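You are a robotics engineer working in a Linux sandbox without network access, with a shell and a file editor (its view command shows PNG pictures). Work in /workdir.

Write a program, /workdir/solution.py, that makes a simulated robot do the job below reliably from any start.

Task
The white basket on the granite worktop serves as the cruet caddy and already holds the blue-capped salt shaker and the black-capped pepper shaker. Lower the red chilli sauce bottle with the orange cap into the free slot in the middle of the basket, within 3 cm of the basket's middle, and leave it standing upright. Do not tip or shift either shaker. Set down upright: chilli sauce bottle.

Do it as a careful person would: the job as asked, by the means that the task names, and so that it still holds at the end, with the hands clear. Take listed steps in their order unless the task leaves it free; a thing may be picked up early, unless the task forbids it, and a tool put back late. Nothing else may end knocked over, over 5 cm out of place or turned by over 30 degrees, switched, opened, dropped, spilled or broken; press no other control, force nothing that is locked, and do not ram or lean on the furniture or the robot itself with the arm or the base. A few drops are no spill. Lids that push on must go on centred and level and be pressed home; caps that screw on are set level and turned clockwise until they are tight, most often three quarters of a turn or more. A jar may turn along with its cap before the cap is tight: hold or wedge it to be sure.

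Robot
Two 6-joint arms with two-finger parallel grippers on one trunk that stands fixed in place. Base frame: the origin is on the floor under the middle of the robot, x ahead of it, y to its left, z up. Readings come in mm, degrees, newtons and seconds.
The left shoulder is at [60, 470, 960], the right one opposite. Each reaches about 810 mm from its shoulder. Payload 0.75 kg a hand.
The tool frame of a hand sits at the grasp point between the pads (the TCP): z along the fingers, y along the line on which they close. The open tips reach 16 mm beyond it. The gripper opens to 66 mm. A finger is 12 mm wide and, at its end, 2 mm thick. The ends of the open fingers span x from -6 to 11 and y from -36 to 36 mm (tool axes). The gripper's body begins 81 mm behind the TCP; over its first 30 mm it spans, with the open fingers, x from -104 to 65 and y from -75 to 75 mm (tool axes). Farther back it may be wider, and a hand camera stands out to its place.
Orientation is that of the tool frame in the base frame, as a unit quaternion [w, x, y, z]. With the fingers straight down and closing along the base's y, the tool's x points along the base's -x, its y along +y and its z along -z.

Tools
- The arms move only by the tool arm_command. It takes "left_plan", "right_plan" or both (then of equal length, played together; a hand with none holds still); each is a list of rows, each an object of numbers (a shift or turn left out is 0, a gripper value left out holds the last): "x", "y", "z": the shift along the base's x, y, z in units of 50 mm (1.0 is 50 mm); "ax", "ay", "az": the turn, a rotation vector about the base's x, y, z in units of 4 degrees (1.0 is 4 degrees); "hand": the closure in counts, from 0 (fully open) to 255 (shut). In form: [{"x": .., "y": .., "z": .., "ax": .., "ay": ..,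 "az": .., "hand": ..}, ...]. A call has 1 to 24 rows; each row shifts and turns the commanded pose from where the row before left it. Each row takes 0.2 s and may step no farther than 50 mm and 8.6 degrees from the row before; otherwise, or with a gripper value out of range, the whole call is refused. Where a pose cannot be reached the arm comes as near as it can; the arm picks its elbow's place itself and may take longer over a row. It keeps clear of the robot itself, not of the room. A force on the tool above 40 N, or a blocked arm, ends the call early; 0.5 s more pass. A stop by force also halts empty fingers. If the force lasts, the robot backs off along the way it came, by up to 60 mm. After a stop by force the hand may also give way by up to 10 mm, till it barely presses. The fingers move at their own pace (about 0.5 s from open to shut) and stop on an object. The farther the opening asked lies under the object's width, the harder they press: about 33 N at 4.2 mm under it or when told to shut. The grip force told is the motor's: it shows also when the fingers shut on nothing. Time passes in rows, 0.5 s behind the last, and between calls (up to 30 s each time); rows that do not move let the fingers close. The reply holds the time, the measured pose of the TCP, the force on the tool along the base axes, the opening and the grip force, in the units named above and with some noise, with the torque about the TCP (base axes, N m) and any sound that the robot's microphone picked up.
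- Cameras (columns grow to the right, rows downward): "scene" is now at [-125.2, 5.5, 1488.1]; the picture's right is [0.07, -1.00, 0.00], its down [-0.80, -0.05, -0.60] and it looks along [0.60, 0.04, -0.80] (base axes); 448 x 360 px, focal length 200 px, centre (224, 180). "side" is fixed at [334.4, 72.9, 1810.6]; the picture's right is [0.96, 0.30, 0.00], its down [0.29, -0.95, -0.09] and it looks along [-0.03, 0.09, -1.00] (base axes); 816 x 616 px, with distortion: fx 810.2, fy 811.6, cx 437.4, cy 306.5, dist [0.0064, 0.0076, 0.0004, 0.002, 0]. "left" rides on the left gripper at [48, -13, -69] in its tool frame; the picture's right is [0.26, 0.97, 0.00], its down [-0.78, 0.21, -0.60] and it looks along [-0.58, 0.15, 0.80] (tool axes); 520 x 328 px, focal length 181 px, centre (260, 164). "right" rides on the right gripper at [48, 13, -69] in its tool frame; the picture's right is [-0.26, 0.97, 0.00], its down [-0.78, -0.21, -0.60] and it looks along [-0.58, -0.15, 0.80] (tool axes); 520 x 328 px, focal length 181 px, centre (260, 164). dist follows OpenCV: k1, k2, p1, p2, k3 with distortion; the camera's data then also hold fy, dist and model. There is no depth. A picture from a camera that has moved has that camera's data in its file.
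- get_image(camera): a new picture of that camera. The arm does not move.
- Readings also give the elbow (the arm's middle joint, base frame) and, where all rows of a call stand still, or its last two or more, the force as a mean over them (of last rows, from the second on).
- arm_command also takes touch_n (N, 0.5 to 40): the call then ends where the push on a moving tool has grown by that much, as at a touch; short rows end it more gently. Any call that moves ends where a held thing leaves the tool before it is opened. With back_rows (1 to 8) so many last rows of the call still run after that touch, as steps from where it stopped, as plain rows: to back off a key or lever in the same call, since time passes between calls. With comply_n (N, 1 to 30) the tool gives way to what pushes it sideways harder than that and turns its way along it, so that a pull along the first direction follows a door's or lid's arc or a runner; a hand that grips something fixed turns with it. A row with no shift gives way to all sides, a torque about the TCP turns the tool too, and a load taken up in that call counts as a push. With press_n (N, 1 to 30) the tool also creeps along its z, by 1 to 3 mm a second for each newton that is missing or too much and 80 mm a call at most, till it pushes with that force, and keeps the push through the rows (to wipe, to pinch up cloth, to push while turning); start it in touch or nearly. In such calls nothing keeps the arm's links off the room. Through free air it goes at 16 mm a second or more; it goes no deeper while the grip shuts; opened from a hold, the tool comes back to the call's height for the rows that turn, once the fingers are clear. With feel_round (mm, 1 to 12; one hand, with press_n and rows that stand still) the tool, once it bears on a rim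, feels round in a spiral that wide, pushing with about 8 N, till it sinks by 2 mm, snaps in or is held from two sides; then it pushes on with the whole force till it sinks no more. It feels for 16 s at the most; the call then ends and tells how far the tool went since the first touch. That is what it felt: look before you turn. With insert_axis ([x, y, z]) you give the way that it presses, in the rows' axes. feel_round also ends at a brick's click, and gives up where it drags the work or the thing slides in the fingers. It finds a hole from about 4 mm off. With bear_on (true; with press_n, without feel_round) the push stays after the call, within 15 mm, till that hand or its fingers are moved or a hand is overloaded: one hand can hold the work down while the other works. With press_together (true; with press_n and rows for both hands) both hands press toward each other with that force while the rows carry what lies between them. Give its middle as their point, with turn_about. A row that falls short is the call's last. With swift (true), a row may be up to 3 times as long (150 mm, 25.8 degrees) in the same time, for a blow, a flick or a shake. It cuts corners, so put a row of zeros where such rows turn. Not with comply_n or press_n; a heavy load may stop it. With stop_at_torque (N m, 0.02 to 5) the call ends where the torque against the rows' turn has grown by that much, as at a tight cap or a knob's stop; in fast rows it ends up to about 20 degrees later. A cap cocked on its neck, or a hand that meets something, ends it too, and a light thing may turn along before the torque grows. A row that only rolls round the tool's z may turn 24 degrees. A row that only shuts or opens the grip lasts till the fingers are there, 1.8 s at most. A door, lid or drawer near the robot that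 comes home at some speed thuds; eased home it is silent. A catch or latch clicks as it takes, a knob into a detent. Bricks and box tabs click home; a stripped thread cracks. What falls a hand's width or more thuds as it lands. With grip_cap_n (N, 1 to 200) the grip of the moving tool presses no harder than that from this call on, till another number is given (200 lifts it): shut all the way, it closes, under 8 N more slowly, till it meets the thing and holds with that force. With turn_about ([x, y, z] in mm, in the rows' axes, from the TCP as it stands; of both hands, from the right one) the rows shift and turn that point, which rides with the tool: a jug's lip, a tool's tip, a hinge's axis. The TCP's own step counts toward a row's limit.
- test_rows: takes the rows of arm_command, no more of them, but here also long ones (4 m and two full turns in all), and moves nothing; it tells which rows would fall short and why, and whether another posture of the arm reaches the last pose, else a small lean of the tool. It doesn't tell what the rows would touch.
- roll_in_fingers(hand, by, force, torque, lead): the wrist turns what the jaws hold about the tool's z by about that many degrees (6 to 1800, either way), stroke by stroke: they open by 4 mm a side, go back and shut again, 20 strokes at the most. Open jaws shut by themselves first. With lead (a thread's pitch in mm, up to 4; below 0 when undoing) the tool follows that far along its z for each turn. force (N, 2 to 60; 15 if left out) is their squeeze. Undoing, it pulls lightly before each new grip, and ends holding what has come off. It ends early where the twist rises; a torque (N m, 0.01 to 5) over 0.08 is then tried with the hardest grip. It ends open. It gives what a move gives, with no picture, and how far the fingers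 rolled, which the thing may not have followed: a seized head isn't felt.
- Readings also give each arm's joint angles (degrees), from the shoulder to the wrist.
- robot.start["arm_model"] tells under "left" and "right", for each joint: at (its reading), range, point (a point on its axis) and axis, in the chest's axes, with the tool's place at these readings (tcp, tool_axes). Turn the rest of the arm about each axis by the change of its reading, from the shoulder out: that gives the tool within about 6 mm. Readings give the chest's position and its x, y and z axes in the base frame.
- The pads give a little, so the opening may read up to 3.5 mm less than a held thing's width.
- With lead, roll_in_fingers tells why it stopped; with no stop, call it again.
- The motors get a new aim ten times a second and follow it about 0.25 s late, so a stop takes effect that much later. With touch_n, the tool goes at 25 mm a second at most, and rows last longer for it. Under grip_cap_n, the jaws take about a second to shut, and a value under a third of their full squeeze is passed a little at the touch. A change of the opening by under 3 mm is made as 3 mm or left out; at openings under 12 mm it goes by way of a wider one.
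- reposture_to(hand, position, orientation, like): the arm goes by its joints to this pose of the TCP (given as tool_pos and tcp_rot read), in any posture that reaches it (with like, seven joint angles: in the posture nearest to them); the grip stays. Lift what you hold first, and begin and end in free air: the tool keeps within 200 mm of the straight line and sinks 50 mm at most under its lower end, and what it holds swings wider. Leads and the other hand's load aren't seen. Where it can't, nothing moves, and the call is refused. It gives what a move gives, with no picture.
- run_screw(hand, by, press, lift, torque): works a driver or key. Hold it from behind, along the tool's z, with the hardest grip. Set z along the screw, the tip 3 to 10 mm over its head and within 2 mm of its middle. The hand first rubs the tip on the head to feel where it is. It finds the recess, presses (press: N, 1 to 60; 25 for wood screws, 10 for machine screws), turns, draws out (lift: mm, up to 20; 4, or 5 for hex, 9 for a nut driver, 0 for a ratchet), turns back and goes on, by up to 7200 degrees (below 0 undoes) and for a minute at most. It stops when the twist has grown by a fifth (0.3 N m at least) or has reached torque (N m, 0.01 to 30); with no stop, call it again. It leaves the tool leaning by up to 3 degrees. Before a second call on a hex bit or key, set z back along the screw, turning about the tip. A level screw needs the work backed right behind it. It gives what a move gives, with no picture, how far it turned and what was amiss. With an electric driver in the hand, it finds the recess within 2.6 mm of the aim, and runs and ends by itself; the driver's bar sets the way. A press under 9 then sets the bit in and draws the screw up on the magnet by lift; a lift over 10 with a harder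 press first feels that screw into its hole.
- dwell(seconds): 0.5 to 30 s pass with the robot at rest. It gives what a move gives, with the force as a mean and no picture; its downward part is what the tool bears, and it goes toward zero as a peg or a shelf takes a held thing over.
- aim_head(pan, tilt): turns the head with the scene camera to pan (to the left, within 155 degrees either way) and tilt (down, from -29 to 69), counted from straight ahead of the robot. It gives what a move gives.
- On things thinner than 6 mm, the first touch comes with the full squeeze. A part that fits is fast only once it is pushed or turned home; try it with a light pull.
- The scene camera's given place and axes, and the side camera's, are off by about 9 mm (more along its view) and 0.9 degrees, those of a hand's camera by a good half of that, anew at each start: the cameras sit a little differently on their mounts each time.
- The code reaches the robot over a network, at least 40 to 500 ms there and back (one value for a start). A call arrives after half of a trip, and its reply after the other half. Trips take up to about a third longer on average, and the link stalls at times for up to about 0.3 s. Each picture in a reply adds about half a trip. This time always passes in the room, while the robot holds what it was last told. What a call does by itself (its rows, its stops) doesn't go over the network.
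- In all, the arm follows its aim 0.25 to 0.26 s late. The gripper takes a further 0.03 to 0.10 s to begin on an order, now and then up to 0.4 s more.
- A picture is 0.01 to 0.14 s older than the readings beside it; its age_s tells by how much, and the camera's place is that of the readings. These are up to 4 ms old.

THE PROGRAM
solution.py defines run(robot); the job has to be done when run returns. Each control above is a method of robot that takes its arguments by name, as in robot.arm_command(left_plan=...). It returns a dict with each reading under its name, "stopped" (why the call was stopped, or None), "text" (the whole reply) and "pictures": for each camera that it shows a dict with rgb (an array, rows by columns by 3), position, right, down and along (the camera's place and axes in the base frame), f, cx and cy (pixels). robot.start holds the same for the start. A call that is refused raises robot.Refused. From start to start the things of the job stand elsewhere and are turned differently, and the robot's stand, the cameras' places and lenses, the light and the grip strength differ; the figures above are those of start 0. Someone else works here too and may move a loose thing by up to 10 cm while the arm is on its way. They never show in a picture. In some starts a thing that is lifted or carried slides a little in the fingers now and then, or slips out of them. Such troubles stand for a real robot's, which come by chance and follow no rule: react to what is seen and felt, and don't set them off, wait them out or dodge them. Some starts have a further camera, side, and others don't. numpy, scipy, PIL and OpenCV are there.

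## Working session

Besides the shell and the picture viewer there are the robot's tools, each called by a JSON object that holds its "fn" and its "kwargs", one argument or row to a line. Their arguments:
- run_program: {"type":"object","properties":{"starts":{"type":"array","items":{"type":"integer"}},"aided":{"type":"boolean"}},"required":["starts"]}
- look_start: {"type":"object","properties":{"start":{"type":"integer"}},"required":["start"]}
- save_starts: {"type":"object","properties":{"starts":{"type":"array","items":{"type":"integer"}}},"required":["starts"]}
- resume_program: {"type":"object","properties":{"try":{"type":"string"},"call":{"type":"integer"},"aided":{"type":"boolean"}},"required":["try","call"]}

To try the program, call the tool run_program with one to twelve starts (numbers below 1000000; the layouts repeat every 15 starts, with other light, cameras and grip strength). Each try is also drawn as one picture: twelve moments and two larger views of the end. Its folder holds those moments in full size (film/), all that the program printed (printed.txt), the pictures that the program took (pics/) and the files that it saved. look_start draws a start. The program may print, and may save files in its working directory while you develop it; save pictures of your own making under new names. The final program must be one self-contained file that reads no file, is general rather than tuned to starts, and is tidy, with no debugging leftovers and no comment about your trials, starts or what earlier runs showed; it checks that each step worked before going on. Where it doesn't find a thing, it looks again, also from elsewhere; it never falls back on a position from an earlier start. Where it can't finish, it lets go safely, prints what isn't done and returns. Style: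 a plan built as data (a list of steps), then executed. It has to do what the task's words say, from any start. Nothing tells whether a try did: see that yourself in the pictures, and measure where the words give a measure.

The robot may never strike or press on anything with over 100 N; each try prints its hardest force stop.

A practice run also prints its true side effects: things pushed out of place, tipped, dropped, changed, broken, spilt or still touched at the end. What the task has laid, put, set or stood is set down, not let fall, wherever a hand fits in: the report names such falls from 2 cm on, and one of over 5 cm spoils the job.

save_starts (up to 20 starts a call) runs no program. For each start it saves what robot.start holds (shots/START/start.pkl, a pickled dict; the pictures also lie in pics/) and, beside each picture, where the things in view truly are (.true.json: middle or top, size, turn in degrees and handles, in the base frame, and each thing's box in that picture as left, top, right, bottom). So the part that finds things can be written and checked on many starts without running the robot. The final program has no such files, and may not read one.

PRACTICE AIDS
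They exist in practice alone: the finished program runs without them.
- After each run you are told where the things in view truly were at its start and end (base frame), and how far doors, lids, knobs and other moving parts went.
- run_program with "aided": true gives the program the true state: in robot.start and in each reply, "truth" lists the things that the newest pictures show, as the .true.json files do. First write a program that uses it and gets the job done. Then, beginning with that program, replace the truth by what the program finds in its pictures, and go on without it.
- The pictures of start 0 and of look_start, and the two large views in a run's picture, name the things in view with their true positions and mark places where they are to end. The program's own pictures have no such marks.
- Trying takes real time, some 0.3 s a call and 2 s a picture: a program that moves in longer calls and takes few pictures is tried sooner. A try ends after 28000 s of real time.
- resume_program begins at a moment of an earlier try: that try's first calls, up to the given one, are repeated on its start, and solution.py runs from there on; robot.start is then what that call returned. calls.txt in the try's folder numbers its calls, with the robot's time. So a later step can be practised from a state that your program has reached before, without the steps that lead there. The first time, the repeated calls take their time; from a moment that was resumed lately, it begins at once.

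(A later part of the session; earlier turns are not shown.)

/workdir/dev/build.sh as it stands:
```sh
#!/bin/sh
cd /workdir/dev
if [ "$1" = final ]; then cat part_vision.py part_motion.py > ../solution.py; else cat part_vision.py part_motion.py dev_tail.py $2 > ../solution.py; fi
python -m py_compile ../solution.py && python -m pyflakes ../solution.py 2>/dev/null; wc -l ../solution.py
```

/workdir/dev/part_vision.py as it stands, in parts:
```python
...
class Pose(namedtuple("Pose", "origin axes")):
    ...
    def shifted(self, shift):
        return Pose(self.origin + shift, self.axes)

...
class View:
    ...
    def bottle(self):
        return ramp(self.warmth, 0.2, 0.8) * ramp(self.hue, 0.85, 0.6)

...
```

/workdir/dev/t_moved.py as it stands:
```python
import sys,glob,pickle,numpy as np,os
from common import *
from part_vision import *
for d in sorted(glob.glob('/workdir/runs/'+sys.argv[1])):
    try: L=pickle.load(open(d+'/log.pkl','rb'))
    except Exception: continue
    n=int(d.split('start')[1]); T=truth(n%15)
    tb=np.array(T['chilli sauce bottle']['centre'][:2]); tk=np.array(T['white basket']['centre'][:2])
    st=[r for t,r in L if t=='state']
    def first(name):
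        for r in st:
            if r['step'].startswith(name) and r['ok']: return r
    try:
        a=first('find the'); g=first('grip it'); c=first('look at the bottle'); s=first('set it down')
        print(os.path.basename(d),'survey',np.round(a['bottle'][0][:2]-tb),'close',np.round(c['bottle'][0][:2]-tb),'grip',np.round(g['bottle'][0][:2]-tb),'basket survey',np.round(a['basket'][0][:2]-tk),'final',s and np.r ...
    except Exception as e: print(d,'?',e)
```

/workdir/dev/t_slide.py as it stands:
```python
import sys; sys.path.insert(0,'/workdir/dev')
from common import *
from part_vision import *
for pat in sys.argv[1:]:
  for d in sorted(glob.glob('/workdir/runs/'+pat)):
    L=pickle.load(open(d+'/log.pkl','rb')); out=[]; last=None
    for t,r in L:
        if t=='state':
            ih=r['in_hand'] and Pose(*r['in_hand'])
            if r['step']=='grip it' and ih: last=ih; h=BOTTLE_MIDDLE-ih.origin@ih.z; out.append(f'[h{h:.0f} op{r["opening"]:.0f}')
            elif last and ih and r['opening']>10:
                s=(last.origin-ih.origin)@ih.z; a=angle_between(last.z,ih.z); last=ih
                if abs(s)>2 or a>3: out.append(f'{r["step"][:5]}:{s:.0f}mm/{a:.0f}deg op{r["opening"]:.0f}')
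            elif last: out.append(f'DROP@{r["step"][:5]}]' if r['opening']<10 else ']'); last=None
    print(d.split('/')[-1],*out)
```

{"fn": "run_program", "kwargs": {
  "starts": [122,123,124,125,126,127,128,129,130,131,132,133]
}}

```text
start 122: the program ran to its end; ended at 44 s after 36 calls; force stops 0; side effects: none; picture: runs/012_start122/film.png
truly, at the start (base frame, mm): chilli sauce bottle middle [292.0, 188.0, 964.0], turned -12.0 degrees; white basket top [462.0, 195.0, 884.0], turned -90.0 degrees; salt shaker middle [462.0, 270.0, 932.0], turned -90.0 degrees; pepper shaker middle [462.0, 120.0, 932.0], turned -90.0 degrees; lid middle [292.0, 188.0, 1043.0], turned -12.0 degrees; yellow plate middle [480.0, -420.0, 895.0], turned -90.0 degrees; lemon reamer middle [480.0, -615.0, 915.0], turned -90.0 degrees; salt flip cap middle [460.0, 270.0, 982.0], turned to -0.0 degrees (shut 0.0, open 125.0); steel scourer middle [375.0, -685.0, 896.0], turned -90.0 degrees; pepper flip cap middle [460.0, 120.0, 982.0], turned to -0.0 degrees (shut 0.0, open 125.0); white basket middle [462.0, 195.0, 925.0], turned -90.0 degrees; yellow cup middle [420.0, -795.0, 905.0], turned -90.0 degrees; plate stand middle [720.0, -520.0, 948.0], turned -90.0 degrees; patterned plate middle [754.0, -520.0, 1003.0], turned -90.0 degrees; tap spout middle [668.0, -239.0, 968.0], turned to 0.0 degrees (shut -25.0, open 20.0); tap lever middle [740.0, -330.0, 997.0], turned to -0.0 degrees (shut 0.0, open 28.0)
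truly, at the end (base frame, mm): chilli sauce bottle middle [459.0, 193.0, 968.0], turned 1.0 degrees; white basket top [462.0, 195.0, 884.0], turned -90.0 degrees; salt shaker middle [462.0, 270.0, 932.0], turned -90.0 degrees; pepper shaker middle [462.0, 120.0, 932.0], turned -90.0 degrees; yellow plate middle [480.0, -420.0, 895.0], turned -90.0 degrees; lemon reamer middle [480.0, -615.0, 915.0], turned -90.0 degrees; steel scourer middle [375.0, -685.0, 896.0], turned -90.0 degrees; salt flip cap middle [460.0, 270.0, 982.0], turned to -0.0 degrees (shut 0.0, open 125.0); lid middle [459.0, 193.0, 1047.0], turned 1.0 degrees; yellow cup middle [420.0, -795.0, 905.0], turned -90.0 degrees; plate stand middle [720.0, -520.0, 948.0], turned -90.0 degrees; patterned plate middle [754.0, -520.0, 1003.0], turned -90.0 degrees; tap spout middle [668.0, -239.0, 968.0], turned to 0.0 degrees (shut -25.0, open 20.0); tap lever middle [740.0, -330.0, 997.0], turned to -0.0 degrees (shut 0.0, open 28.0); white basket middle [462.0, 195.0, 925.0], turned -90.0 degrees; pepper flip cap middle [460.0, 120.0, 982.0], turned to -0.0 degrees (shut 0.0, open 125.0)
truly, parts that move: salt flip cap turns from 0 (shut) to 125 (open) degrees: -0 at the start, -0 to -0 on the way, -0 at the end; pepper flip cap turns from 0 (shut) to 125 (open) degrees: -0 at the start, -0 to -0 on the way, -0 at the end; tap spout turns from -25 (shut) to 20 (open) degrees: 0 at the start, 0 to 0 on the way, 0 at the end; tap lever turns from 0 (shut) to 28 (open) degrees: -0 at the start, -0 to -0 on the way, -0 at the end
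The bottle stands upright between the shakers, 3 mm from the basket's middle.

start 123: the program ran to its end; ended at 96 s after 54 calls; force stops 0; side effects: none; picture: runs/012_start123/film.png
truly, at the start (base frame, mm): chilli sauce bottle middle [324.0, 211.0, 964.0], turned 78.0 degrees; white basket top [526.0, 145.0, 884.0], turned -90.0 degrees; salt shaker middle [526.0, 220.0, 932.0], turned -90.0 degrees; pepper shaker middle [526.0, 70.0, 932.0], turned -90.0 degrees; lid middle [324.0, 211.0, 1043.0], turned 78.0 degrees; salt flip cap middle [524.0, 220.0, 982.0], turned to -0.0 degrees (shut 0.0, open 125.0); pepper flip cap middle [524.0, 70.0, 982.0], turned to -0.0 degrees (shut 0.0, open 125.0); white basket middle [526.0, 145.0, 925.0], turned -90.0 degrees
truly, at the end (base frame, mm): chilli sauce bottle middle [526.0, 149.0, 968.0], turned 87.0 degrees; white basket top [526.0, 145.0, 884.0], turned -90.0 degrees; salt shaker middle [526.0, 220.0, 932.0], turned -90.0 degrees; pepper shaker middle [526.0, 70.0, 932.0], turned -90.0 degrees; yellow plate middle [480.0, -470.0, 895.0], turned -90.0 degrees; salt flip cap middle [524.0, 220.0, 982.0], turned to -0.0 degrees (shut 0.0, open 125.0); lemon reamer middle [480.0, -665.0, 915.0], turned -90.0 degrees; lid middle [526.0, 149.0, 1047.0], turned 87.0 degrees; tap spout middle [668.0, -289.0, 968.0], turned to 0.0 degrees (shut -25.0, open 20.0); steel scourer middle [375.0, -735.0, 896.0], turned -90.0 degrees; tap lever middle [740.0, -380.0, 997.0], turned to -0.0 degrees (shut 0.0, open 28.0); white basket middle [526.0, 145.0, 925.0], turned -90.0 degrees; pepper flip cap middle [524.0, 70.0, 982.0], turned to -0.0 degrees (shut 0.0, open 125.0)
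truly, parts that move: salt flip cap turns from 0 (shut) to 125 (open) degrees: -0 at the start, -0 to -0 on the way, -0 at the end; pepper flip cap turns from 0 (shut) to 125 (open) degrees: -0 at the start, -0 to -0 on the way, -0 at the end; tap spout turns from -25 (shut) to 20 (open) degrees: 0 at the start, 0 to 0 on the way, 0 at the end; tap lever turns from 0 (shut) to 28 (open) degrees: -0 at the start, -0 to -0 on the way, -0 at the end
Couldn't lift it: stopped in row 9 (left hand): the held thing left the tool; the commanded pose is now the measured one.
The bottle stands upright between the shakers, 3 mm from the basket's middle.

start 124: the program ran to its end; ended at 51 s after 39 calls; force stops 0; side effects: none; picture: runs/012_start124/film.png
truly, at the start (base frame, mm): chilli sauce bottle middle [393.0, 163.0, 964.0], turned -71.0 degrees; white basket top [541.0, 195.0, 884.0], turned -90.0 degrees; salt shaker middle [541.0, 270.0, 932.0], turned -90.0 degrees; pepper shaker middle [541.0, 120.0, 932.0], turned -90.0 degrees; lid middle [393.0, 163.0, 1043.0], turned -71.0 degrees; pepper flip cap middle [539.0, 120.0, 982.0], turned to -0.0 degrees (shut 0.0, open 125.0); salt flip cap middle [539.0, 270.0, 982.0], turned to -0.0 degrees (shut 0.0, open 125.0); white basket middle [541.0, 195.0, 925.0], turned -90.0 degrees; tap spout middle [668.0, -239.0, 968.0], turned to 0.0 degrees (shut -25.0, open 20.0)
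truly, at the end (base frame, mm): chilli sauce bottle middle [539.0, 197.0, 968.0], turned -59.0 degrees; white basket top [541.0, 195.0, 884.0], turned -90.0 degrees; salt shaker middle [541.0, 270.0, 932.0], turned -90.0 degrees; pepper shaker middle [541.0, 120.0, 932.0], turned -90.0 degrees; yellow plate middle [480.0, -420.0, 895.0], turned -90.0 degrees; lemon reamer middle [480.0, -615.0, 915.0], turned -90.0 degrees; salt flip cap middle [539.0, 270.0, 982.0], turned to -0.0 degrees (shut 0.0, open 125.0); lid middle [539.0, 197.0, 1047.0], turned -59.0 degrees; steel scourer middle [375.0, -685.0, 896.0], turned -90.0 degrees; tap spout middle [668.0, -239.0, 968.0], turned to 0.0 degrees (shut -25.0, open 20.0); white basket middle [541.0, 195.0, 925.0], turned -90.0 degrees; pepper flip cap middle [539.0, 120.0, 982.0], turned to -0.0 degrees (shut 0.0, open 125.0); tap lever middle [740.0, -330.0, 997.0], turned to -0.0 degrees (shut 0.0, open 28.0)
truly, parts that move: pepper flip cap turns from 0 (shut) to 125 (open) degrees: -0 at the start, -0 to -0 on the way, -0 at the end; salt flip cap turns from 0 (shut) to 125 (open) degrees: -0 at the start, -0 to -0 on the way, -0 at the end; tap spout turns from -25 (shut) to 20 (open) degrees: 0 at the start, 0 to 0 on the way, 0 at the end; tap lever turns from 0 (shut) to 28 (open) degrees: -0 at the start, -0 to -0 on the way, -0 at the end
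The bottle stands upright between the shakers, 4 mm from the basket's middle.

start 125: the program ran to its end; ended at 56 s after 41 calls; force stops 0; side effects: none; picture: runs/012_start125/film.png
truly, at the start (base frame, mm): chilli sauce bottle middle [333.0, 118.0, 964.0], turned 83.0 degrees; white basket top [478.0, 195.0, 884.0], turned -90.0 degrees; salt shaker middle [478.0, 270.0, 932.0], turned -90.0 degrees; pepper shaker middle [478.0, 120.0, 932.0], turned -90.0 degrees; lid middle [333.0, 118.0, 1043.0], turned 83.0 degrees; pepper flip cap middle [476.0, 120.0, 982.0], turned to -0.0 degrees (shut 0.0, open 125.0); salt flip cap middle [476.0, 270.0, 982.0], turned to -0.0 degrees (shut 0.0, open 125.0); white basket middle [478.0, 195.0, 925.0], turned -90.0 degrees; tap spout middle [668.0, -239.0, 968.0], turned to 0.0 degrees (shut -25.0, open 20.0)
truly, at the end (base frame, mm): chilli sauce bottle middle [480.0, 198.0, 968.0], turned 102.0 degrees; white basket top [478.0, 195.0, 884.0], turned -90.0 degrees; salt shaker middle [478.0, 270.0, 932.0], turned -90.0 degrees; pepper shaker middle [478.0, 120.0, 932.0], turned -90.0 degrees; yellow plate middle [480.0, -420.0, 895.0], turned -90.0 degrees; salt flip cap middle [476.0, 270.0, 982.0], turned to -0.0 degrees (shut 0.0, open 125.0); lid middle [480.0, 198.0, 1047.0], turned 102.0 degrees; lemon reamer middle [480.0, -615.0, 915.0], turned -90.0 degrees; steel scourer middle [375.0, -685.0, 896.0], turned -90.0 degrees; white basket middle [478.0, 195.0, 925.0], turned -90.0 degrees; pepper flip cap middle [476.0, 120.0, 982.0], turned to -0.0 degrees (shut 0.0, open 125.0); tap spout middle [668.0, -239.0, 968.0], turned to 0.0 degrees (shut -25.0, open 20.0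); tap lever middle [740.0, -330.0, 997.0], turned to -0.0 degrees (shut 0.0, open 28.0); yellow cup middle [420.0, -795.0, 905.0], turned -90.0 degrees; patterned plate middle [754.0, -520.0, 1003.0], turned -90.0 degrees
truly, parts that move: pepper flip cap turns from 0 (shut) to 125 (open) degrees: -0 at the start, -0 to -0 on the way, -0 at the end; salt flip cap turns from 0 (shut) to 125 (open) degrees: -0 at the start, -0 to -0 on the way, -0 at the end; tap spout turns from -25 (shut) to 20 (open) degrees: 0 at the start, 0 to 0 on the way, 0 at the end; tap lever turns from 0 (shut) to 28 (open) degrees: -0 at the start, -0 to -0 on the way, -0 at the end
The bottle stands upright between the shakers, 4 mm from the basket's middle.

start 126: the program ran to its end; ended at 53 s after 41 calls; force stops 0; side effects: none; picture: runs/012_start126/film.png
truly, at the start (base frame, mm): chilli sauce bottle middle [387.0, 119.0, 964.0], turned -141.0 degrees; white basket top [552.0, 195.0, 884.0], turned -90.0 degrees; salt shaker middle [552.0, 270.0, 932.0], turned -90.0 degrees; pepper shaker middle [552.0, 120.0, 932.0], turned -90.0 degrees; lid middle [387.0, 119.0, 1043.0], turned -141.0 degrees; salt flip cap middle [550.0, 270.0, 982.0], turned to -0.0 degrees (shut 0.0, open 125.0); pepper flip cap middle [550.0, 120.0, 982.0], turned to -0.0 degrees (shut 0.0, open 125.0); white basket middle [552.0, 195.0, 925.0], turned -90.0 degrees
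truly, at the end (base frame, mm): chilli sauce bottle middle [556.0, 196.0, 968.0], turned -122.0 degrees; white basket top [552.0, 195.0, 884.0], turned -90.0 degrees; salt shaker middle [552.0, 270.0, 932.0], turned -90.0 degrees; pepper shaker middle [552.0, 120.0, 932.0], turned -90.0 degrees; yellow plate middle [480.0, -420.0, 895.0], turned -90.0 degrees; lemon reamer middle [480.0, -615.0, 915.0], turned -90.0 degrees; steel scourer middle [375.0, -685.0, 896.0], turned -90.0 degrees; salt flip cap middle [550.0, 270.0, 982.0], turned to -0.0 degrees (shut 0.0, open 125.0); lid middle [556.0, 196.0, 1047.0], turned -122.0 degrees; tap spout middle [668.0, -239.0, 968.0], turned to 0.0 degrees (shut -25.0, open 20.0); tap lever middle [740.0, -330.0, 997.0], turned to -0.0 degrees (shut 0.0, open 28.0); white basket middle [552.0, 195.0, 925.0], turned -90.0 degrees; pepper flip cap middle [550.0, 120.0, 982.0], turned to -0.0 degrees (shut 0.0, open 125.0); patterned plate middle [754.0, -520.0, 1003.0], turned -90.0 degrees; yellow cup middle [420.0, -795.0, 905.0], turned -90.0 degrees; plate stand middle [720.0, -520.0, 948.0], turned -90.0 degrees
truly, parts that move: salt flip cap turns from 0 (shut) to 125 (open) degrees: -0 at the start, -0 to -0 on the way, -0 at the end; pepper flip cap turns from 0 (shut) to 125 (open) degrees: -0 at the start, -0 to -0 on the way, -0 at the end; tap spout turns from -25 (shut) to 20 (open) degrees: 0 at the start, 0 to 0 on the way, 0 at the end; tap lever turns from 0 (shut) to 28 (open) degrees: -0 at the start, -0 to -0 on the way, -0 at the end
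The bottle stands upright between the shakers, 1 mm from the basket's middle.

start 127: the program ran to its end; ended at 50 s after 42 calls; force stops 0; side effects: none; picture: runs/012_start127/film.png
truly, at the start (base frame, mm): chilli sauce bottle middle [346.0, 204.0, 964.0], turned 168.0 degrees; white basket top [505.0, 145.0, 884.0], turned -90.0 degrees; salt shaker middle [505.0, 220.0, 932.0], turned -90.0 degrees; pepper shaker middle [505.0, 70.0, 932.0], turned -90.0 degrees; yellow plate middle [480.0, -470.0, 895.0], turned -90.0 degrees; lid middle [346.0, 204.0, 1043.0], turned 168.0 degrees; lemon reamer middle [480.0, -665.0, 915.0], turned -90.0 degrees; steel scourer middle [375.0, -735.0, 896.0], turned -90.0 degrees; salt flip cap middle [503.0, 220.0, 982.0], turned to -0.0 degrees (shut 0.0, open 125.0); tap spout middle [668.0, -289.0, 968.0], turned to 0.0 degrees (shut -25.0, open 20.0); tap lever middle [740.0, -380.0, 997.0], turned to -0.0 degrees (shut 0.0, open 28.0); plate stand middle [720.0, -570.0, 948.0], turned -90.0 degrees; patterned plate middle [754.0, -570.0, 1003.0], turned -90.0 degrees; pepper flip cap middle [503.0, 70.0, 982.0], turned to -0.0 degrees (shut 0.0, open 125.0); white basket middle [505.0, 145.0, 925.0], turned -90.0 degrees; yellow cup middle [420.0, -845.0, 905.0], turned -90.0 degrees
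truly, at the end (base frame, mm): chilli sauce bottle middle [508.0, 148.0, 968.0], turned 175.0 degrees; white basket top [505.0, 145.0, 884.0], turned -90.0 degrees; salt shaker middle [505.0, 220.0, 932.0], turned -90.0 degrees; pepper shaker middle [505.0, 70.0, 932.0], turned -90.0 degrees; yellow plate middle [480.0, -470.0, 895.0], turned -90.0 degrees; lemon reamer middle [480.0, -665.0, 915.0], turned -90.0 degrees; steel scourer middle [375.0, -735.0, 896.0], turned -90.0 degrees; tap spout middle [668.0, -289.0, 968.0], turned to 0.0 degrees (shut -25.0, open 20.0); salt flip cap middle [503.0, 220.0, 982.0], turned to -0.0 degrees (shut 0.0, open 125.0); lid middle [508.0, 148.0, 1047.0], turned 175.0 degrees; tap lever middle [740.0, -380.0, 997.0], turned to -0.0 degrees (shut 0.0, open 28.0); plate stand middle [720.0, -570.0, 948.0], turned -90.0 degrees; patterned plate middle [754.0, -570.0, 1003.0], turned -90.0 degrees; yellow cup middle [420.0, -845.0, 905.0], turned -90.0 degrees; white basket middle [505.0, 145.0, 925.0], turned -90.0 degrees; pepper flip cap middle [503.0, 70.0, 982.0], turned to -0.0 degrees (shut 0.0, open 125.0)
truly, parts that move: salt flip cap turns from 0 (shut) to 125 (open) degrees: -0 at the start, -0 to -0 on the way, -0 at the end; tap spout turns from -25 (shut) to 20 (open) degrees: 0 at the start, 0 to 0 on the way, 0 at the end; tap lever turns from 0 (shut) to 28 (open) degrees: -0 at the start, -0 to -0 on the way, -0 at the end; pepper flip cap turns from 0 (shut) to 125 (open) degrees: -0 at the start, -0 to -0 on the way, -0 at the end
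The bottle stands upright between the shakers, 2 mm from the basket's middle.

start 128: the program ran to its end; ended at 49 s after 38 calls; force stops 0; side effects: none; picture: runs/012_start128/film.png
truly, at the start (base frame, mm): chilli sauce bottle middle [408.0, 134.0, 964.0], turned -165.0 degrees; white basket top [542.0, 195.0, 884.0], turned -90.0 degrees; salt shaker middle [542.0, 270.0, 932.0], turned -90.0 degrees; pepper shaker middle [542.0, 120.0, 932.0], turned -90.0 degrees; yellow plate middle [480.0, -420.0, 895.0], turned -90.0 degrees; lid middle [408.0, 134.0, 1043.0], turned -165.0 degrees; lemon reamer middle [480.0, -615.0, 915.0], turned -90.0 degrees; steel scourer middle [375.0, -685.0, 896.0], turned -90.0 degrees; salt flip cap middle [540.0, 270.0, 982.0], turned to -0.0 degrees (shut 0.0, open 125.0); pepper flip cap middle [540.0, 120.0, 982.0], turned to -0.0 degrees (shut 0.0, open 125.0); white basket middle [542.0, 195.0, 925.0], turned -90.0 degrees; yellow cup middle [420.0, -795.0, 905.0], turned -90.0 degrees; plate stand middle [720.0, -520.0, 948.0], turned -90.0 degrees; patterned plate middle [754.0, -520.0, 1003.0], turned -90.0 degrees; tap spout middle [668.0, -239.0, 968.0], turned to 0.0 degrees (shut -25.0, open 20.0); tap lever middle [740.0, -330.0, 997.0], turned to -0.0 degrees (shut 0.0, open 28.0)
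truly, at the end (base frame, mm): chilli sauce bottle middle [540.0, 196.0, 968.0], turned -151.0 degrees; white basket top [542.0, 195.0, 884.0], turned -90.0 degrees; salt shaker middle [542.0, 270.0, 932.0], turned -90.0 degrees; pepper shaker middle [542.0, 120.0, 932.0], turned -90.0 degrees; yellow plate middle [480.0, -420.0, 895.0], turned -90.0 degrees; lemon reamer middle [480.0, -615.0, 915.0], turned -90.0 degrees; steel scourer middle [375.0, -685.0, 896.0], turned -90.0 degrees; salt flip cap middle [540.0, 270.0, 982.0], turned to -0.0 degrees (shut 0.0, open 125.0); lid middle [540.0, 196.0, 1047.0], turned -151.0 degrees; yellow cup middle [420.0, -795.0, 905.0], turned -90.0 degrees; plate stand middle [720.0, -520.0, 948.0], turned -90.0 degrees; patterned plate middle [754.0, -520.0, 1003.0], turned -90.0 degrees; tap spout middle [668.0, -239.0, 968.0], turned to 0.0 degrees (shut -25.0, open 20.0); tap lever middle [740.0, -330.0, 997.0], turned to -0.0 degrees (shut 0.0, open 28.0); white basket middle [542.0, 195.0, 925.0], turned -90.0 degrees; pepper flip cap middle [540.0, 120.0, 982.0], turned to -0.0 degrees (shut 0.0, open 125.0)
truly, parts that move: salt flip cap turns from 0 (shut) to 125 (open) degrees: -0 at the start, -0 to -0 on the way, -0 at the end; pepper flip cap turns from 0 (shut) to 125 (open) degrees: -0 at the start, -0 to -0 on the way, -0 at the end; tap spout turns from -25 (shut) to 20 (open) degrees: 0 at the start, 0 to 0 on the way, 0 at the end; tap lever turns from 0 (shut) to 28 (open) degrees: -0 at the start, -0 to -0 on the way, -0 at the end
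The bottle stands upright between the shakers, 5 mm from the basket's middle.

start 129: the program ran to its end; ended at 54 s after 39 calls; force stops 0; side effects: none; picture: runs/012_start129/film.png
truly, at the start (base frame, mm): chilli sauce bottle middle [416.0, 157.0, 964.0], turned 54.0 degrees; white basket top [548.0, 195.0, 884.0], turned -90.0 degrees; salt shaker middle [548.0, 270.0, 932.0], turned -90.0 degrees; pepper shaker middle [548.0, 120.0, 932.0], turned -90.0 degrees; lid middle [416.0, 157.0, 1043.0], turned 54.0 degrees; salt flip cap middle [546.0, 270.0, 982.0], turned to -0.0 degrees (shut 0.0, open 125.0); pepper flip cap middle [546.0, 120.0, 982.0], turned to -0.0 degrees (shut 0.0, open 125.0); white basket middle [548.0, 195.0, 925.0], turned -90.0 degrees; tap spout middle [668.0, -239.0, 968.0], turned to 0.0 degrees (shut -25.0, open 20.0)
truly, at the end (base frame, mm): chilli sauce bottle middle [548.0, 194.0, 968.0], turned 65.0 degrees; white basket top [548.0, 195.0, 884.0], turned -90.0 degrees; salt shaker middle [548.0, 270.0, 932.0], turned -90.0 degrees; pepper shaker middle [548.0, 120.0, 932.0], turned -90.0 degrees; yellow plate middle [480.0, -420.0, 895.0], turned -90.0 degrees; lemon reamer middle [480.0, -615.0, 915.0], turned -90.0 degrees; salt flip cap middle [546.0, 270.0, 982.0], turned to -0.0 degrees (shut 0.0, open 125.0); lid middle [548.0, 194.0, 1047.0], turned 65.0 degrees; steel scourer middle [375.0, -685.0, 896.0], turned -90.0 degrees; tap spout middle [668.0, -239.0, 968.0], turned to 0.0 degrees (shut -25.0, open 20.0); white basket middle [548.0, 195.0, 925.0], turned -90.0 degrees; pepper flip cap middle [546.0, 120.0, 982.0], turned to -0.0 degrees (shut 0.0, open 125.0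); tap lever middle [740.0, -330.0, 997.0], turned to -0.0 degrees (shut 0.0, open 28.0)
truly, parts that move: salt flip cap turns from 0 (shut) to 125 (open) degrees: -0 at the start, -0 to -0 on the way, -0 at the end; pepper flip cap turns from 0 (shut) to 125 (open) degrees: -0 at the start, -0 to -0 on the way, -0 at the end; tap spout turns from -25 (shut) to 20 (open) degrees: 0 at the start, 0 to 0 on the way, 0 at the end; tap lever turns from 0 (shut) to 28 (open) degrees: -0 at the start, -0 to -0 on the way, -0 at the end
The bottle stands upright between the shakers, 1 mm from the basket's middle.

start 130: the program ran to its end; ended at 53 s after 37 calls; force stops 0; side effects: none; picture: runs/012_start130/film.png
truly, at the start (base frame, mm): chilli sauce bottle middle [357.0, 185.0, 964.0], turned -58.0 degrees; white basket top [501.0, 145.0, 884.0], turned -90.0 degrees; salt shaker middle [501.0, 220.0, 932.0], turned -90.0 degrees; pepper shaker middle [501.0, 70.0, 932.0], turned -90.0 degrees; lid middle [357.0, 185.0, 1043.0], turned -58.0 degrees; yellow plate middle [480.0, -470.0, 895.0], turned -90.0 degrees; lemon reamer middle [480.0, -665.0, 915.0], turned -90.0 degrees; salt flip cap middle [499.0, 220.0, 982.0], turned to -0.0 degrees (shut 0.0, open 125.0); steel scourer middle [375.0, -735.0, 896.0], turned -90.0 degrees; tap spout middle [668.0, -289.0, 968.0], turned to 0.0 degrees (shut -25.0, open 20.0); pepper flip cap middle [499.0, 70.0, 982.0], turned to -0.0 degrees (shut 0.0, open 125.0); white basket middle [501.0, 145.0, 925.0], turned -90.0 degrees; tap lever middle [740.0, -380.0, 997.0], turned to -0.0 degrees (shut 0.0, open 28.0); plate stand middle [720.0, -570.0, 948.0], turned -90.0 degrees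; patterned plate middle [754.0, -570.0, 1003.0], turned -90.0 degrees; yellow cup middle [420.0, -845.0, 905.0], turned -90.0 degrees
truly, at the end (base frame, mm): chilli sauce bottle middle [500.0, 146.0, 968.0], turned -50.0 degrees; white basket top [501.0, 145.0, 884.0], turned -90.0 degrees; salt shaker middle [501.0, 220.0, 932.0], turned -90.0 degrees; pepper shaker middle [501.0, 70.0, 932.0], turned -90.0 degrees; yellow plate middle [480.0, -470.0, 895.0], turned -90.0 degrees; lemon reamer middle [480.0, -665.0, 915.0], turned -90.0 degrees; steel scourer middle [375.0, -735.0, 896.0], turned -90.0 degrees; tap spout middle [668.0, -289.0, 968.0], turned to 0.0 degrees (shut -25.0, open 20.0); salt flip cap middle [499.0, 220.0, 982.0], turned to -0.0 degrees (shut 0.0, open 125.0); lid middle [500.0, 146.0, 1047.0], turned -50.0 degrees; tap lever middle [740.0, -380.0, 997.0], turned to -0.0 degrees (shut 0.0, open 28.0); plate stand middle [720.0, -570.0, 948.0], turned -90.0 degrees; patterned plate middle [754.0, -570.0, 1003.0], turned -90.0 degrees; yellow cup middle [420.0, -845.0, 905.0], turned -90.0 degrees; white basket middle [501.0, 145.0, 925.0], turned -90.0 degrees; pepper flip cap middle [499.0, 70.0, 982.0], turned to -0.0 degrees (shut 0.0, open 125.0)
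truly, parts that move: salt flip cap turns from 0 (shut) to 125 (open) degrees: -0 at the start, -0 to -0 on the way, -0 at the end; tap spout turns from -25 (shut) to 20 (open) degrees: 0 at the start, 0 to 0 on the way, 0 at the end; pepper flip cap turns from 0 (shut) to 125 (open) degrees: -0 at the start, -0 to -0 on the way, -0 at the end; tap lever turns from 0 (shut) to 28 (open) degrees: -0 at the start, -0 to -0 on the way, -0 at the end
The bottle stands upright between the shakers, 3 mm from the basket's middle.

start 131: the program ran to its end; ended at 62 s after 53 calls; force stops 0; side effects: none; picture: runs/012_start131/film.png
truly, at the start (base frame, mm): chilli sauce bottle middle [495.0, 64.0, 964.0], turned 66.0 degrees; white basket top [639.0, 221.0, 884.0], turned -90.0 degrees; salt shaker middle [639.0, 296.0, 932.0], turned -90.0 degrees; pepper shaker middle [639.0, 146.0, 932.0], turned -90.0 degrees; lemon reamer middle [480.0, -665.0, 915.0], turned -90.0 degrees; steel scourer middle [375.0, -735.0, 896.0], turned -90.0 degrees; lid middle [495.0, 64.0, 1043.0], turned 66.0 degrees; yellow plate middle [480.0, -470.0, 895.0], turned -90.0 degrees; yellow cup middle [420.0, -845.0, 905.0], turned -90.0 degrees; salt flip cap middle [637.0, 296.0, 982.0], turned to -0.0 degrees (shut 0.0, open 125.0); pepper flip cap middle [637.0, 146.0, 982.0], turned to -0.0 degrees (shut 0.0, open 125.0); white basket middle [639.0, 221.0, 925.0], turned -90.0 degrees; vinegar bottle middle [565.0, -915.0, 1004.0], turned -110.0 degrees; dish liquid bottle middle [505.0, -965.0, 996.0], turned -110.0 degrees; plate stand middle [720.0, -570.0, 948.0], turned -90.0 degrees; patterned plate middle [753.0, -570.0, 1003.0], turned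 -90.0 degrees
truly, at the end (base frame, mm): chilli sauce bottle middle [638.0, 218.0, 968.0], turned 84.0 degrees; white basket top [639.0, 221.0, 884.0], turned -90.0 degrees; salt shaker middle [639.0, 296.0, 932.0], turned -90.0 degrees; pepper shaker middle [639.0, 146.0, 932.0], turned -90.0 degrees; lemon reamer middle [480.0, -665.0, 915.0], turned -90.0 degrees; steel scourer middle [375.0, -735.0, 896.0], turned -90.0 degrees; yellow plate middle [480.0, -470.0, 895.0], turned -90.0 degrees; yellow cup middle [420.0, -845.0, 905.0], turned -90.0 degrees; vinegar bottle middle [565.0, -915.0, 1004.0], turned -110.0 degrees; dish liquid bottle middle [505.0, -965.0, 996.0], turned -110.0 degrees; plate stand middle [720.0, -570.0, 948.0], turned -90.0 degrees; patterned plate middle [753.0, -570.0, 1003.0], turned -90.0 degrees; dish sponge middle [680.0, -867.0, 907.0]; lid middle [638.0, 218.0, 1047.0], turned 84.0 degrees; salt flip cap middle [637.0, 296.0, 982.0], turned to -0.0 degrees (shut 0.0, open 125.0); sponge dish middle [680.0, -867.0, 900.0], turned -90.0 degrees
truly, parts that move: salt flip cap turns from 0 (shut) to 125 (open) degrees: -0 at the start, -0 to -0 on the way, -0 at the end; pepper flip cap turns from 0 (shut) to 125 (open) degrees: -0 at the start, -0 to -0 on the way, -0 at the end
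The bottle stands upright between the shakers, 3 mm from the basket's middle.

start 132: the program ran to its end; ended at 47 s after 39 calls; force stops 0; side effects: none; picture: runs/012_start132/film.png
truly, at the start (base frame, mm): chilli sauce bottle middle [292.0, 236.0, 964.0], turned -67.0 degrees; white basket top [539.0, 245.0, 884.0], turned -90.0 degrees; salt shaker middle [539.0, 320.0, 932.0], turned -90.0 degrees; pepper shaker middle [539.0, 170.0, 932.0], turned -90.0 degrees; lemon reamer middle [480.0, -565.0, 915.0], turned -90.0 degrees; lid middle [292.0, 236.0, 1043.0], turned -67.0 degrees; yellow plate middle [480.0, -370.0, 895.0], turned -90.0 degrees; steel scourer middle [375.0, -635.0, 896.0], turned -90.0 degrees; yellow cup middle [420.0, -745.0, 905.0], turned -90.0 degrees; plate stand middle [720.0, -470.0, 948.0], turned -90.0 degrees; patterned plate middle [754.0, -470.0, 1003.0], turned -90.0 degrees; salt flip cap middle [537.0, 320.0, 982.0], turned to -0.0 degrees (shut 0.0, open 125.0); vinegar bottle middle [565.0, -815.0, 1004.0], turned -110.0 degrees; tap lever middle [740.0, -280.0, 997.0], turned to -0.0 degrees (shut 0.0, open 28.0); pepper flip cap middle [537.0, 170.0, 982.0], turned to -0.0 degrees (shut 0.0, open 125.0); tap spout middle [668.0, -189.0, 968.0], turned to 0.0 degrees (shut -25.0, open 20.0)
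truly, at the end (base frame, mm): chilli sauce bottle middle [541.0, 247.0, 968.0], turned -46.0 degrees; white basket top [539.0, 245.0, 884.0], turned -90.0 degrees; salt shaker middle [539.0, 320.0, 932.0], turned -90.0 degrees; pepper shaker middle [539.0, 170.0, 932.0], turned -90.0 degrees; lemon reamer middle [480.0, -565.0, 915.0], turned -90.0 degrees; yellow plate middle [480.0, -370.0, 895.0], turned -90.0 degrees; steel scourer middle [375.0, -635.0, 896.0], turned -90.0 degrees; yellow cup middle [420.0, -745.0, 905.0], turned -90.0 degrees; lid middle [541.0, 247.0, 1047.0], turned -46.0 degrees; salt flip cap middle [537.0, 320.0, 982.0], turned to -0.0 degrees (shut 0.0, open 125.0); plate stand middle [720.0, -470.0, 948.0], turned -90.0 degrees; patterned plate middle [754.0, -470.0, 1003.0], turned -90.0 degrees; vinegar bottle middle [565.0, -815.0, 1004.0], turned -110.0 degrees; pepper flip cap middle [537.0, 170.0, 982.0], turned to -0.0 degrees (shut 0.0, open 125.0); tap lever middle [740.0, -280.0, 997.0], turned to -0.0 degrees (shut 0.0, open 28.0); tap spout middle [668.0, -189.0, 968.0], turned to 0.0 degrees (shut -25.0, open 20.0)
truly, parts that move: salt flip cap turns from 0 (shut) to 125 (open) degrees: -0 at the start, -0 to -0 on the way, -0 at the end; tap lever turns from 0 (shut) to 28 (open) degrees: -0 at the start, -0 to -0 on the way, -0 at the end; pepper flip cap turns from 0 (shut) to 125 (open) degrees: -0 at the start, -0 to -0 on the way, -0 at the end; tap spout turns from -25 (shut) to 20 (open) degrees: 0 at the start, 0 to 0 on the way, 0 at the end
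The bottle stands upright between the shakers, 2 mm from the basket's middle.

start 133: the program ran to its end; ended at 101 s after 82 calls; force stops 0; side effects: none; picture: runs/012_start133/film.png
truly, at the start (base frame, mm): chilli sauce bottle middle [385.0, 124.0, 964.0], turned 151.0 degrees; white basket top [496.0, 195.0, 884.0], turned -90.0 degrees; salt shaker middle [496.0, 270.0, 932.0], turned -90.0 degrees; pepper shaker middle [496.0, 120.0, 932.0], turned -90.0 degrees; lid middle [385.0, 124.0, 1043.0], turned 151.0 degrees; salt flip cap middle [494.0, 270.0, 982.0], turned to -0.0 degrees (shut 0.0, open 125.0); pepper flip cap middle [494.0, 120.0, 982.0], turned to -0.0 degrees (shut 0.0, open 125.0); white basket middle [496.0, 195.0, 925.0], turned -90.0 degrees; tap spout middle [668.0, -239.0, 968.0], turned to 0.0 degrees (shut -25.0, open 20.0)
truly, at the end (base frame, mm): chilli sauce bottle middle [493.0, 194.0, 968.0], turned 180.0 degrees; white basket top [496.0, 195.0, 884.0], turned -90.0 degrees; salt shaker middle [496.0, 270.0, 932.0], turned -90.0 degrees; pepper shaker middle [496.0, 120.0, 932.0], turned -90.0 degrees; yellow plate middle [480.0, -420.0, 895.0], turned -90.0 degrees; salt flip cap middle [494.0, 270.0, 982.0], turned to -0.0 degrees (shut 0.0, open 125.0); lid middle [493.0, 194.0, 1047.0], turned 180.0 degrees; lemon reamer middle [480.0, -615.0, 915.0], turned -90.0 degrees; steel scourer middle [375.0, -685.0, 896.0], turned -90.0 degrees; white basket middle [496.0, 195.0, 925.0], turned -90.0 degrees; pepper flip cap middle [494.0, 120.0, 982.0], turned to -0.0 degrees (shut 0.0, open 125.0); tap spout middle [668.0, -239.0, 968.0], turned to 0.0 degrees (shut -25.0, open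 20.0); tap lever middle [740.0, -330.0, 997.0], turned to -0.0 degrees (shut 0.0, open 28.0)
truly, parts that move: salt flip cap turns from 0 (shut) to 125 (open) degrees: -0 at the start, -0 to -0 on the way, -0 at the end; pepper flip cap turns from 0 (shut) to 125 (open) degrees: -0 at the start, -0 to -0 on the way, -0 at the end; tap spout turns from -25 (shut) to 20 (open) degrees: 0 at the start, 0 to 0 on the way, 0 at the end; tap lever turns from 0 (shut) to 28 (open) degrees: -0 at the start, -0 to -0 on the way, -0 at the end
Couldn't lift it: stopped in row 7 (left hand): the held thing left the tool; the commanded pose is now the measured one.
Couldn't lift it: stopped in row 10 (left hand): the held thing left the tool; the commanded pose is now the measured one.
The bottle stands upright between the shakers, 3 mm from the basket's middle.
```

```bash
cd /workdir/dev; python show2.py 012_start123 012_start131 | cut -c1-200; python t_slide.py '012*' | grep -v '^[^ ]* \[h1.. op.. \]$'; python t_moved.py '012*'
```

```text
===== 012_start123
clear the view ok  t   9 op 66 foot None lean None q567 [1, 65, -1]
find the bottl ok  t  10 op 66 foot [340, 214, 880] lean 0 q567 [1, 65, -1] r1.82 r1.60 r1.61 r1.28
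   grip 158.0 pitch [0.57, -0.52, -0.64] roll 0 basket [549, 150]
look at the bo ok  t  15 op 66 foot [321, 202, 880] lean 0 q567 [-1, 43, 1] c1.79
come close to  ok  t  18 op 66 foot [320, 201, 880] lean 0 q567 [1, 34, -9] c1.78
put the finger ok  t  23 op 66 foot [318, 201, 880] lean 0 q567 [0, 23, -7] c1.72
grip it        ok  t  26 op 26 foot [319, 199, 880] lean 1 q567 [1, 23, -8] inh [3, 0, -9] c1.69
      rows 12 [  1.  -4. 131.] -> [329, 191, 1145] F [-1, 0, 2] stopped in row 9 (left hand): the held thing left the tool; 
lift it        BAD t  30 op  0 foot [322, 199, 984] lean 1 q567 [1, 46, -9] inh [3, 0, -9]
let go         ok  t  32 op 66 foot [318, 201, 880] lean 0 q567 [1, 46, -9]
clear the view ok  t  35 op 66 foot [318, 201, 880] lean 0 q567 [-10, 65, 5]
find the bottl ok  t  37 op 66 foot [362, 207, 880] lean 0 q567 [-10, 65, 5] r1.77 r1.52 r1.54 r1.20
   grip 158.0 pitch [0.58, -0.5, -0.64] roll 0 basket [550, 150]
look at the bo ok  t  41 op 66 foot [342, 194, 880] lean 0 q567 [2, 42, -8] c1.72
come close to  ok  t  45 op 66 foot [341, 193, 880] lean 0 q567 [0, 32, -8] c1.70
put the finger ok  t  50 op 66 foot [339, 194, 880] lean 0 q567 [-1, 21, -6] c1.71
grip it        ok  t  52 op 26 foot [339, 192, 880] lean 1 q567 [-1, 21, -6] inh [3, 0, -10] c1.65
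lift it        ok  t  56 op 26 foot [341, 189, 1006] lean 1 q567 [1, 48, -8] inh [2, 0, -9] c1.60
carry it over  ok  t  62 op 26 foot [527, 135, 1012] lean 0 q567 [0, 54, -8] inh [2, 0, -10] c1.67
line it up wit ok  t  64 op 26 foot [528, 135, 1012] lean 0 q567 [0, 54, -8] inh [2, 0, -10] l1.42
lower it betwe ok  t  72 op 26 foot [516, 133, 931] lean 1 q567 [0, 39, -7] inh [2, 0, -10] c1.66 l1.30
set it down    ok  t  82 op 26 foot [520, 134, 885] lean 2 q567 [-1, 27, -7] inh [3, 0, -10] c1.68 c1.67 c1.67
let go         ok  t  85 op 66 foot [520, 134, 885] lean 2 q567 [0, 27, -8]
withdraw the h ok  t  87 op 66 foot [520, 134, 885] lean 2 q567 [1, 35, -9]
check that it  ok  t  87 op 66 foot [520, 134, 885] lean 2 q567 [1, 35, -9] c1.78
take the hand  ok  t  94 op 66 foot [520, 134, 885] lean 2 q567 [-9, 66, 4]
check that it  ok  t  95 op 66 foot [520, 134, 885] lean 2 q567 [-9, 66, 4] r1.51 r1.53
===== 012_start131
clear the view ok  t   4 op 66 foot None lean None q567 [2, 65, -2]
find the bottl ok  t   5 op 66 foot [511, 71, 880] lean 0 q567 [2, 65, -2] r1.74 r1.56 r1.51 r1.18
   grip 158.0 pitch [0.68, -0.6, -0.42] roll 0 basket [664, 235]
look at the bo ok  t  10 op 66 foot [482, 50, 880] lean 0 q567 [-1, 12, 1] c1.65
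come close to  ok  t  12 op 66 foot [489, 52, 880] lean 0 q567 [-2, 1, -5] c1.71
put the finger ok  t  22 op 66 foot [484, 52, 880] lean 0 q567 [-6, 4, 0] c1.54 c1.62 c1.57 c1.72
grip it        ok  t  24 op 26 foot [485, 50, 881] lean 2 q567 [1, 4, -7] inh [3, 0, -7] c1.57
lift it        ok  t  27 op 26 foot [495, 48, 1013] lean 2 q567 [-1, 30, -7] inh [4, 0, -8] c1.41
carry it over  ok  t  33 op 26 foot [637, 216, 1012] lean 0 q567 [0, 36, -7] inh [4, 0, -8] c1.62
line it up wit ok  t  38 op 26 foot [628, 209, 1006] lean 1 q567 [-1, 34, -6] inh [4, 0, -8] l1.45 c1.60 l1.41
lower it betwe ok  t  42 op 26 foot [622, 208, 934] lean 1 q567 [1, 18, -8] inh [3, 0, -7] c1.61 l1.21
set it down    ok  t  51 op 26 foot [629, 206, 884] lean 1 q567 [2, 5, -8] inh [4, 0, -7] c1.53 c1.57 c1.58 c1.63
let go         ok  t  53 op 66 foot [629, 206, 884] lean 1 q567 [2, 5, -9]
withdraw the h ok  t  55 op 66 foot [629, 206, 884] lean 1 q567 [10, 5, -17]
check that it  ok  t  55 op 66 foot [629, 206, 884] lean 1 q567 [10, 5, -17] c1.78
take the hand  ok  t  61 op 66 foot [629, 206, 884] lean 1 q567 [-7, 67, 1]
check that it  ok  t  62 op 66 foot [629, 206, 884] lean 1 q567 [-7, 67, 1] r1.44 r1.41
012_start123 [h154 op26 DROP@lift ] [h153 op26 ]
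012_start125 [h156 op27 set i:0mm/4deg op27 ]
012_start128 [h157 op27 carry:-0mm/4deg op27 lower:-0mm/3deg op27 ]
012_start130 [h156 op26 set i:0mm/4deg op26 ]
012_start133 [h157 op26 DROP@lift ] [h150 op27 DROP@lift ] [h157 op27 ]
012_start122 survey [-5. -5.] close [7. 5.] grip [5. 9.] basket survey [-3. -4.] final [3. 8.] []
012_start123 survey [16.  3.] close [-3. -9.] grip [ -5. -10.] basket survey [23.  5.] final [ -6. -12.] ['lift it']
012_start124 survey [  1. -14.] close [ 9. -4.] grip [ 5. -2.] basket survey [  2. -18.] final [ 2. -0.] []
012_start125 survey [10. -5.] close [-3. -1.] grip [-2. -6.] basket survey [14. -3.] final [ 1. -4.] []
012_start126 survey [-3.  9.] close [4. 1.] grip [2. 1.] basket survey [-8. 11.] final [7. 2.] []
012_start127 survey [-11.  -6.] close [ 9. -1.] grip [ 1. -3.] basket survey [-12.  -5.] final [ 2. -1.] []
012_start128 survey [-12.   4.] close [12.  4.] grip [8. 6.] basket survey [-15.   4.] final [4. 7.] []
012_start129 survey [12.  2.] close [ 6. -4.] grip [ 2. -1.] basket survey [17.  3.] final [ 2. -1.] []
012_start130 survey [-3. -1.] close [ 4. -7.] grip [ 0. -3.] basket survey [-2.  2.] final [ 3. -1.] []
012_start131 survey [16.  7.] close [-13. -14.] grip [ -9. -12.] basket survey [25. 14.] final [ -9. -13.] []
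012_start132 survey [-2. -1.] close [ 5. -5.] grip [ 1. -4.] basket survey [-7.  1.] final [ 4. -3.] []
012_start133 survey [23. -2.] close [-3. -3.] grip [-2. -1.] basket survey [30.  2.] final [-6.  0.] ['lift it', 'lift it']
```

View /workdir/runs/012_start133/film.png

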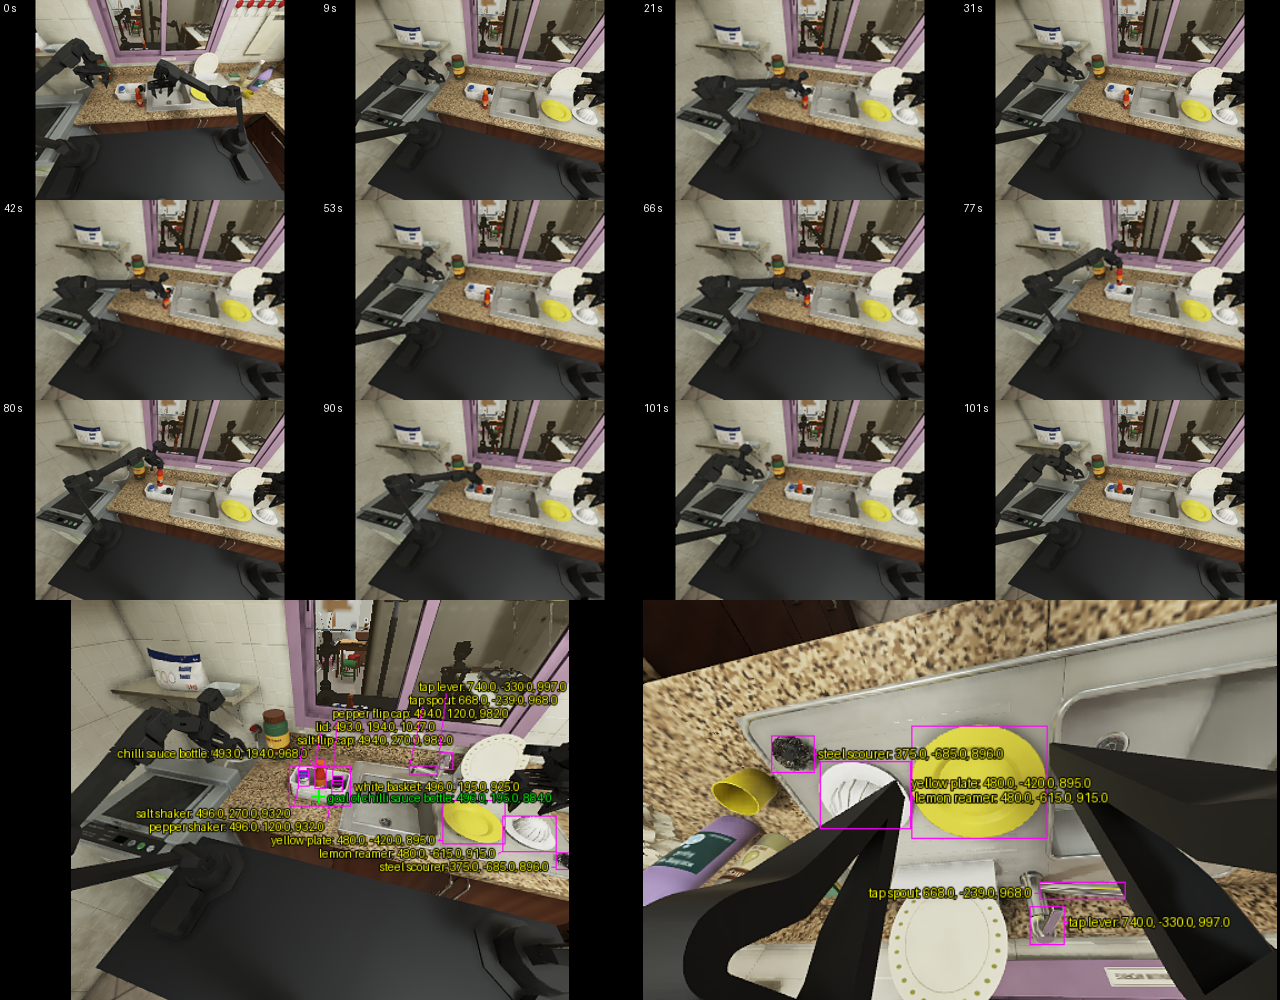

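```bash
cd /workdir/dev; cat > x_moved.py <<'E'

# DEV: pretend that things were moved after they were seen
_att2 = attempt
_DONE = set()
def attempt(job, step):
    ok = _att2(job, step)
    seed = int(abs(job.arm.robot.start["left_joint angles"][0]) * 10 + job.arm.robot.start["pictures"]["scene"]["rgb"].sum()) % 9973
    rng = np.random.default_rng(seed)
    a = rng.uniform(0, 2 * np.pi); d = np.array([np.cos(a), np.sin(a), 0]); r = rng.choice([40, 60, 80, 100])
    if ok and step.name.startswith("find the") and "b" not in _DONE:
        _DONE.add("b"); job.bottle = job.bottle.shifted(r * d); job.surveyed = job.bottle.origin
        print("DEV bottle belief off by", np.round(r * d))
    if ok and step.name == "lift it" and "k" not in _DONE:
        _DONE.add("k"); e = 100 * np.array([-abs(d[1]), d[0], 0]); job.basket = job.basket.shifted(e)
        print("DEV basket belief off by", np.round(e))
    return ok
E
./build.sh dev x_moved.py
```

```text
1117 ../solution.py
```

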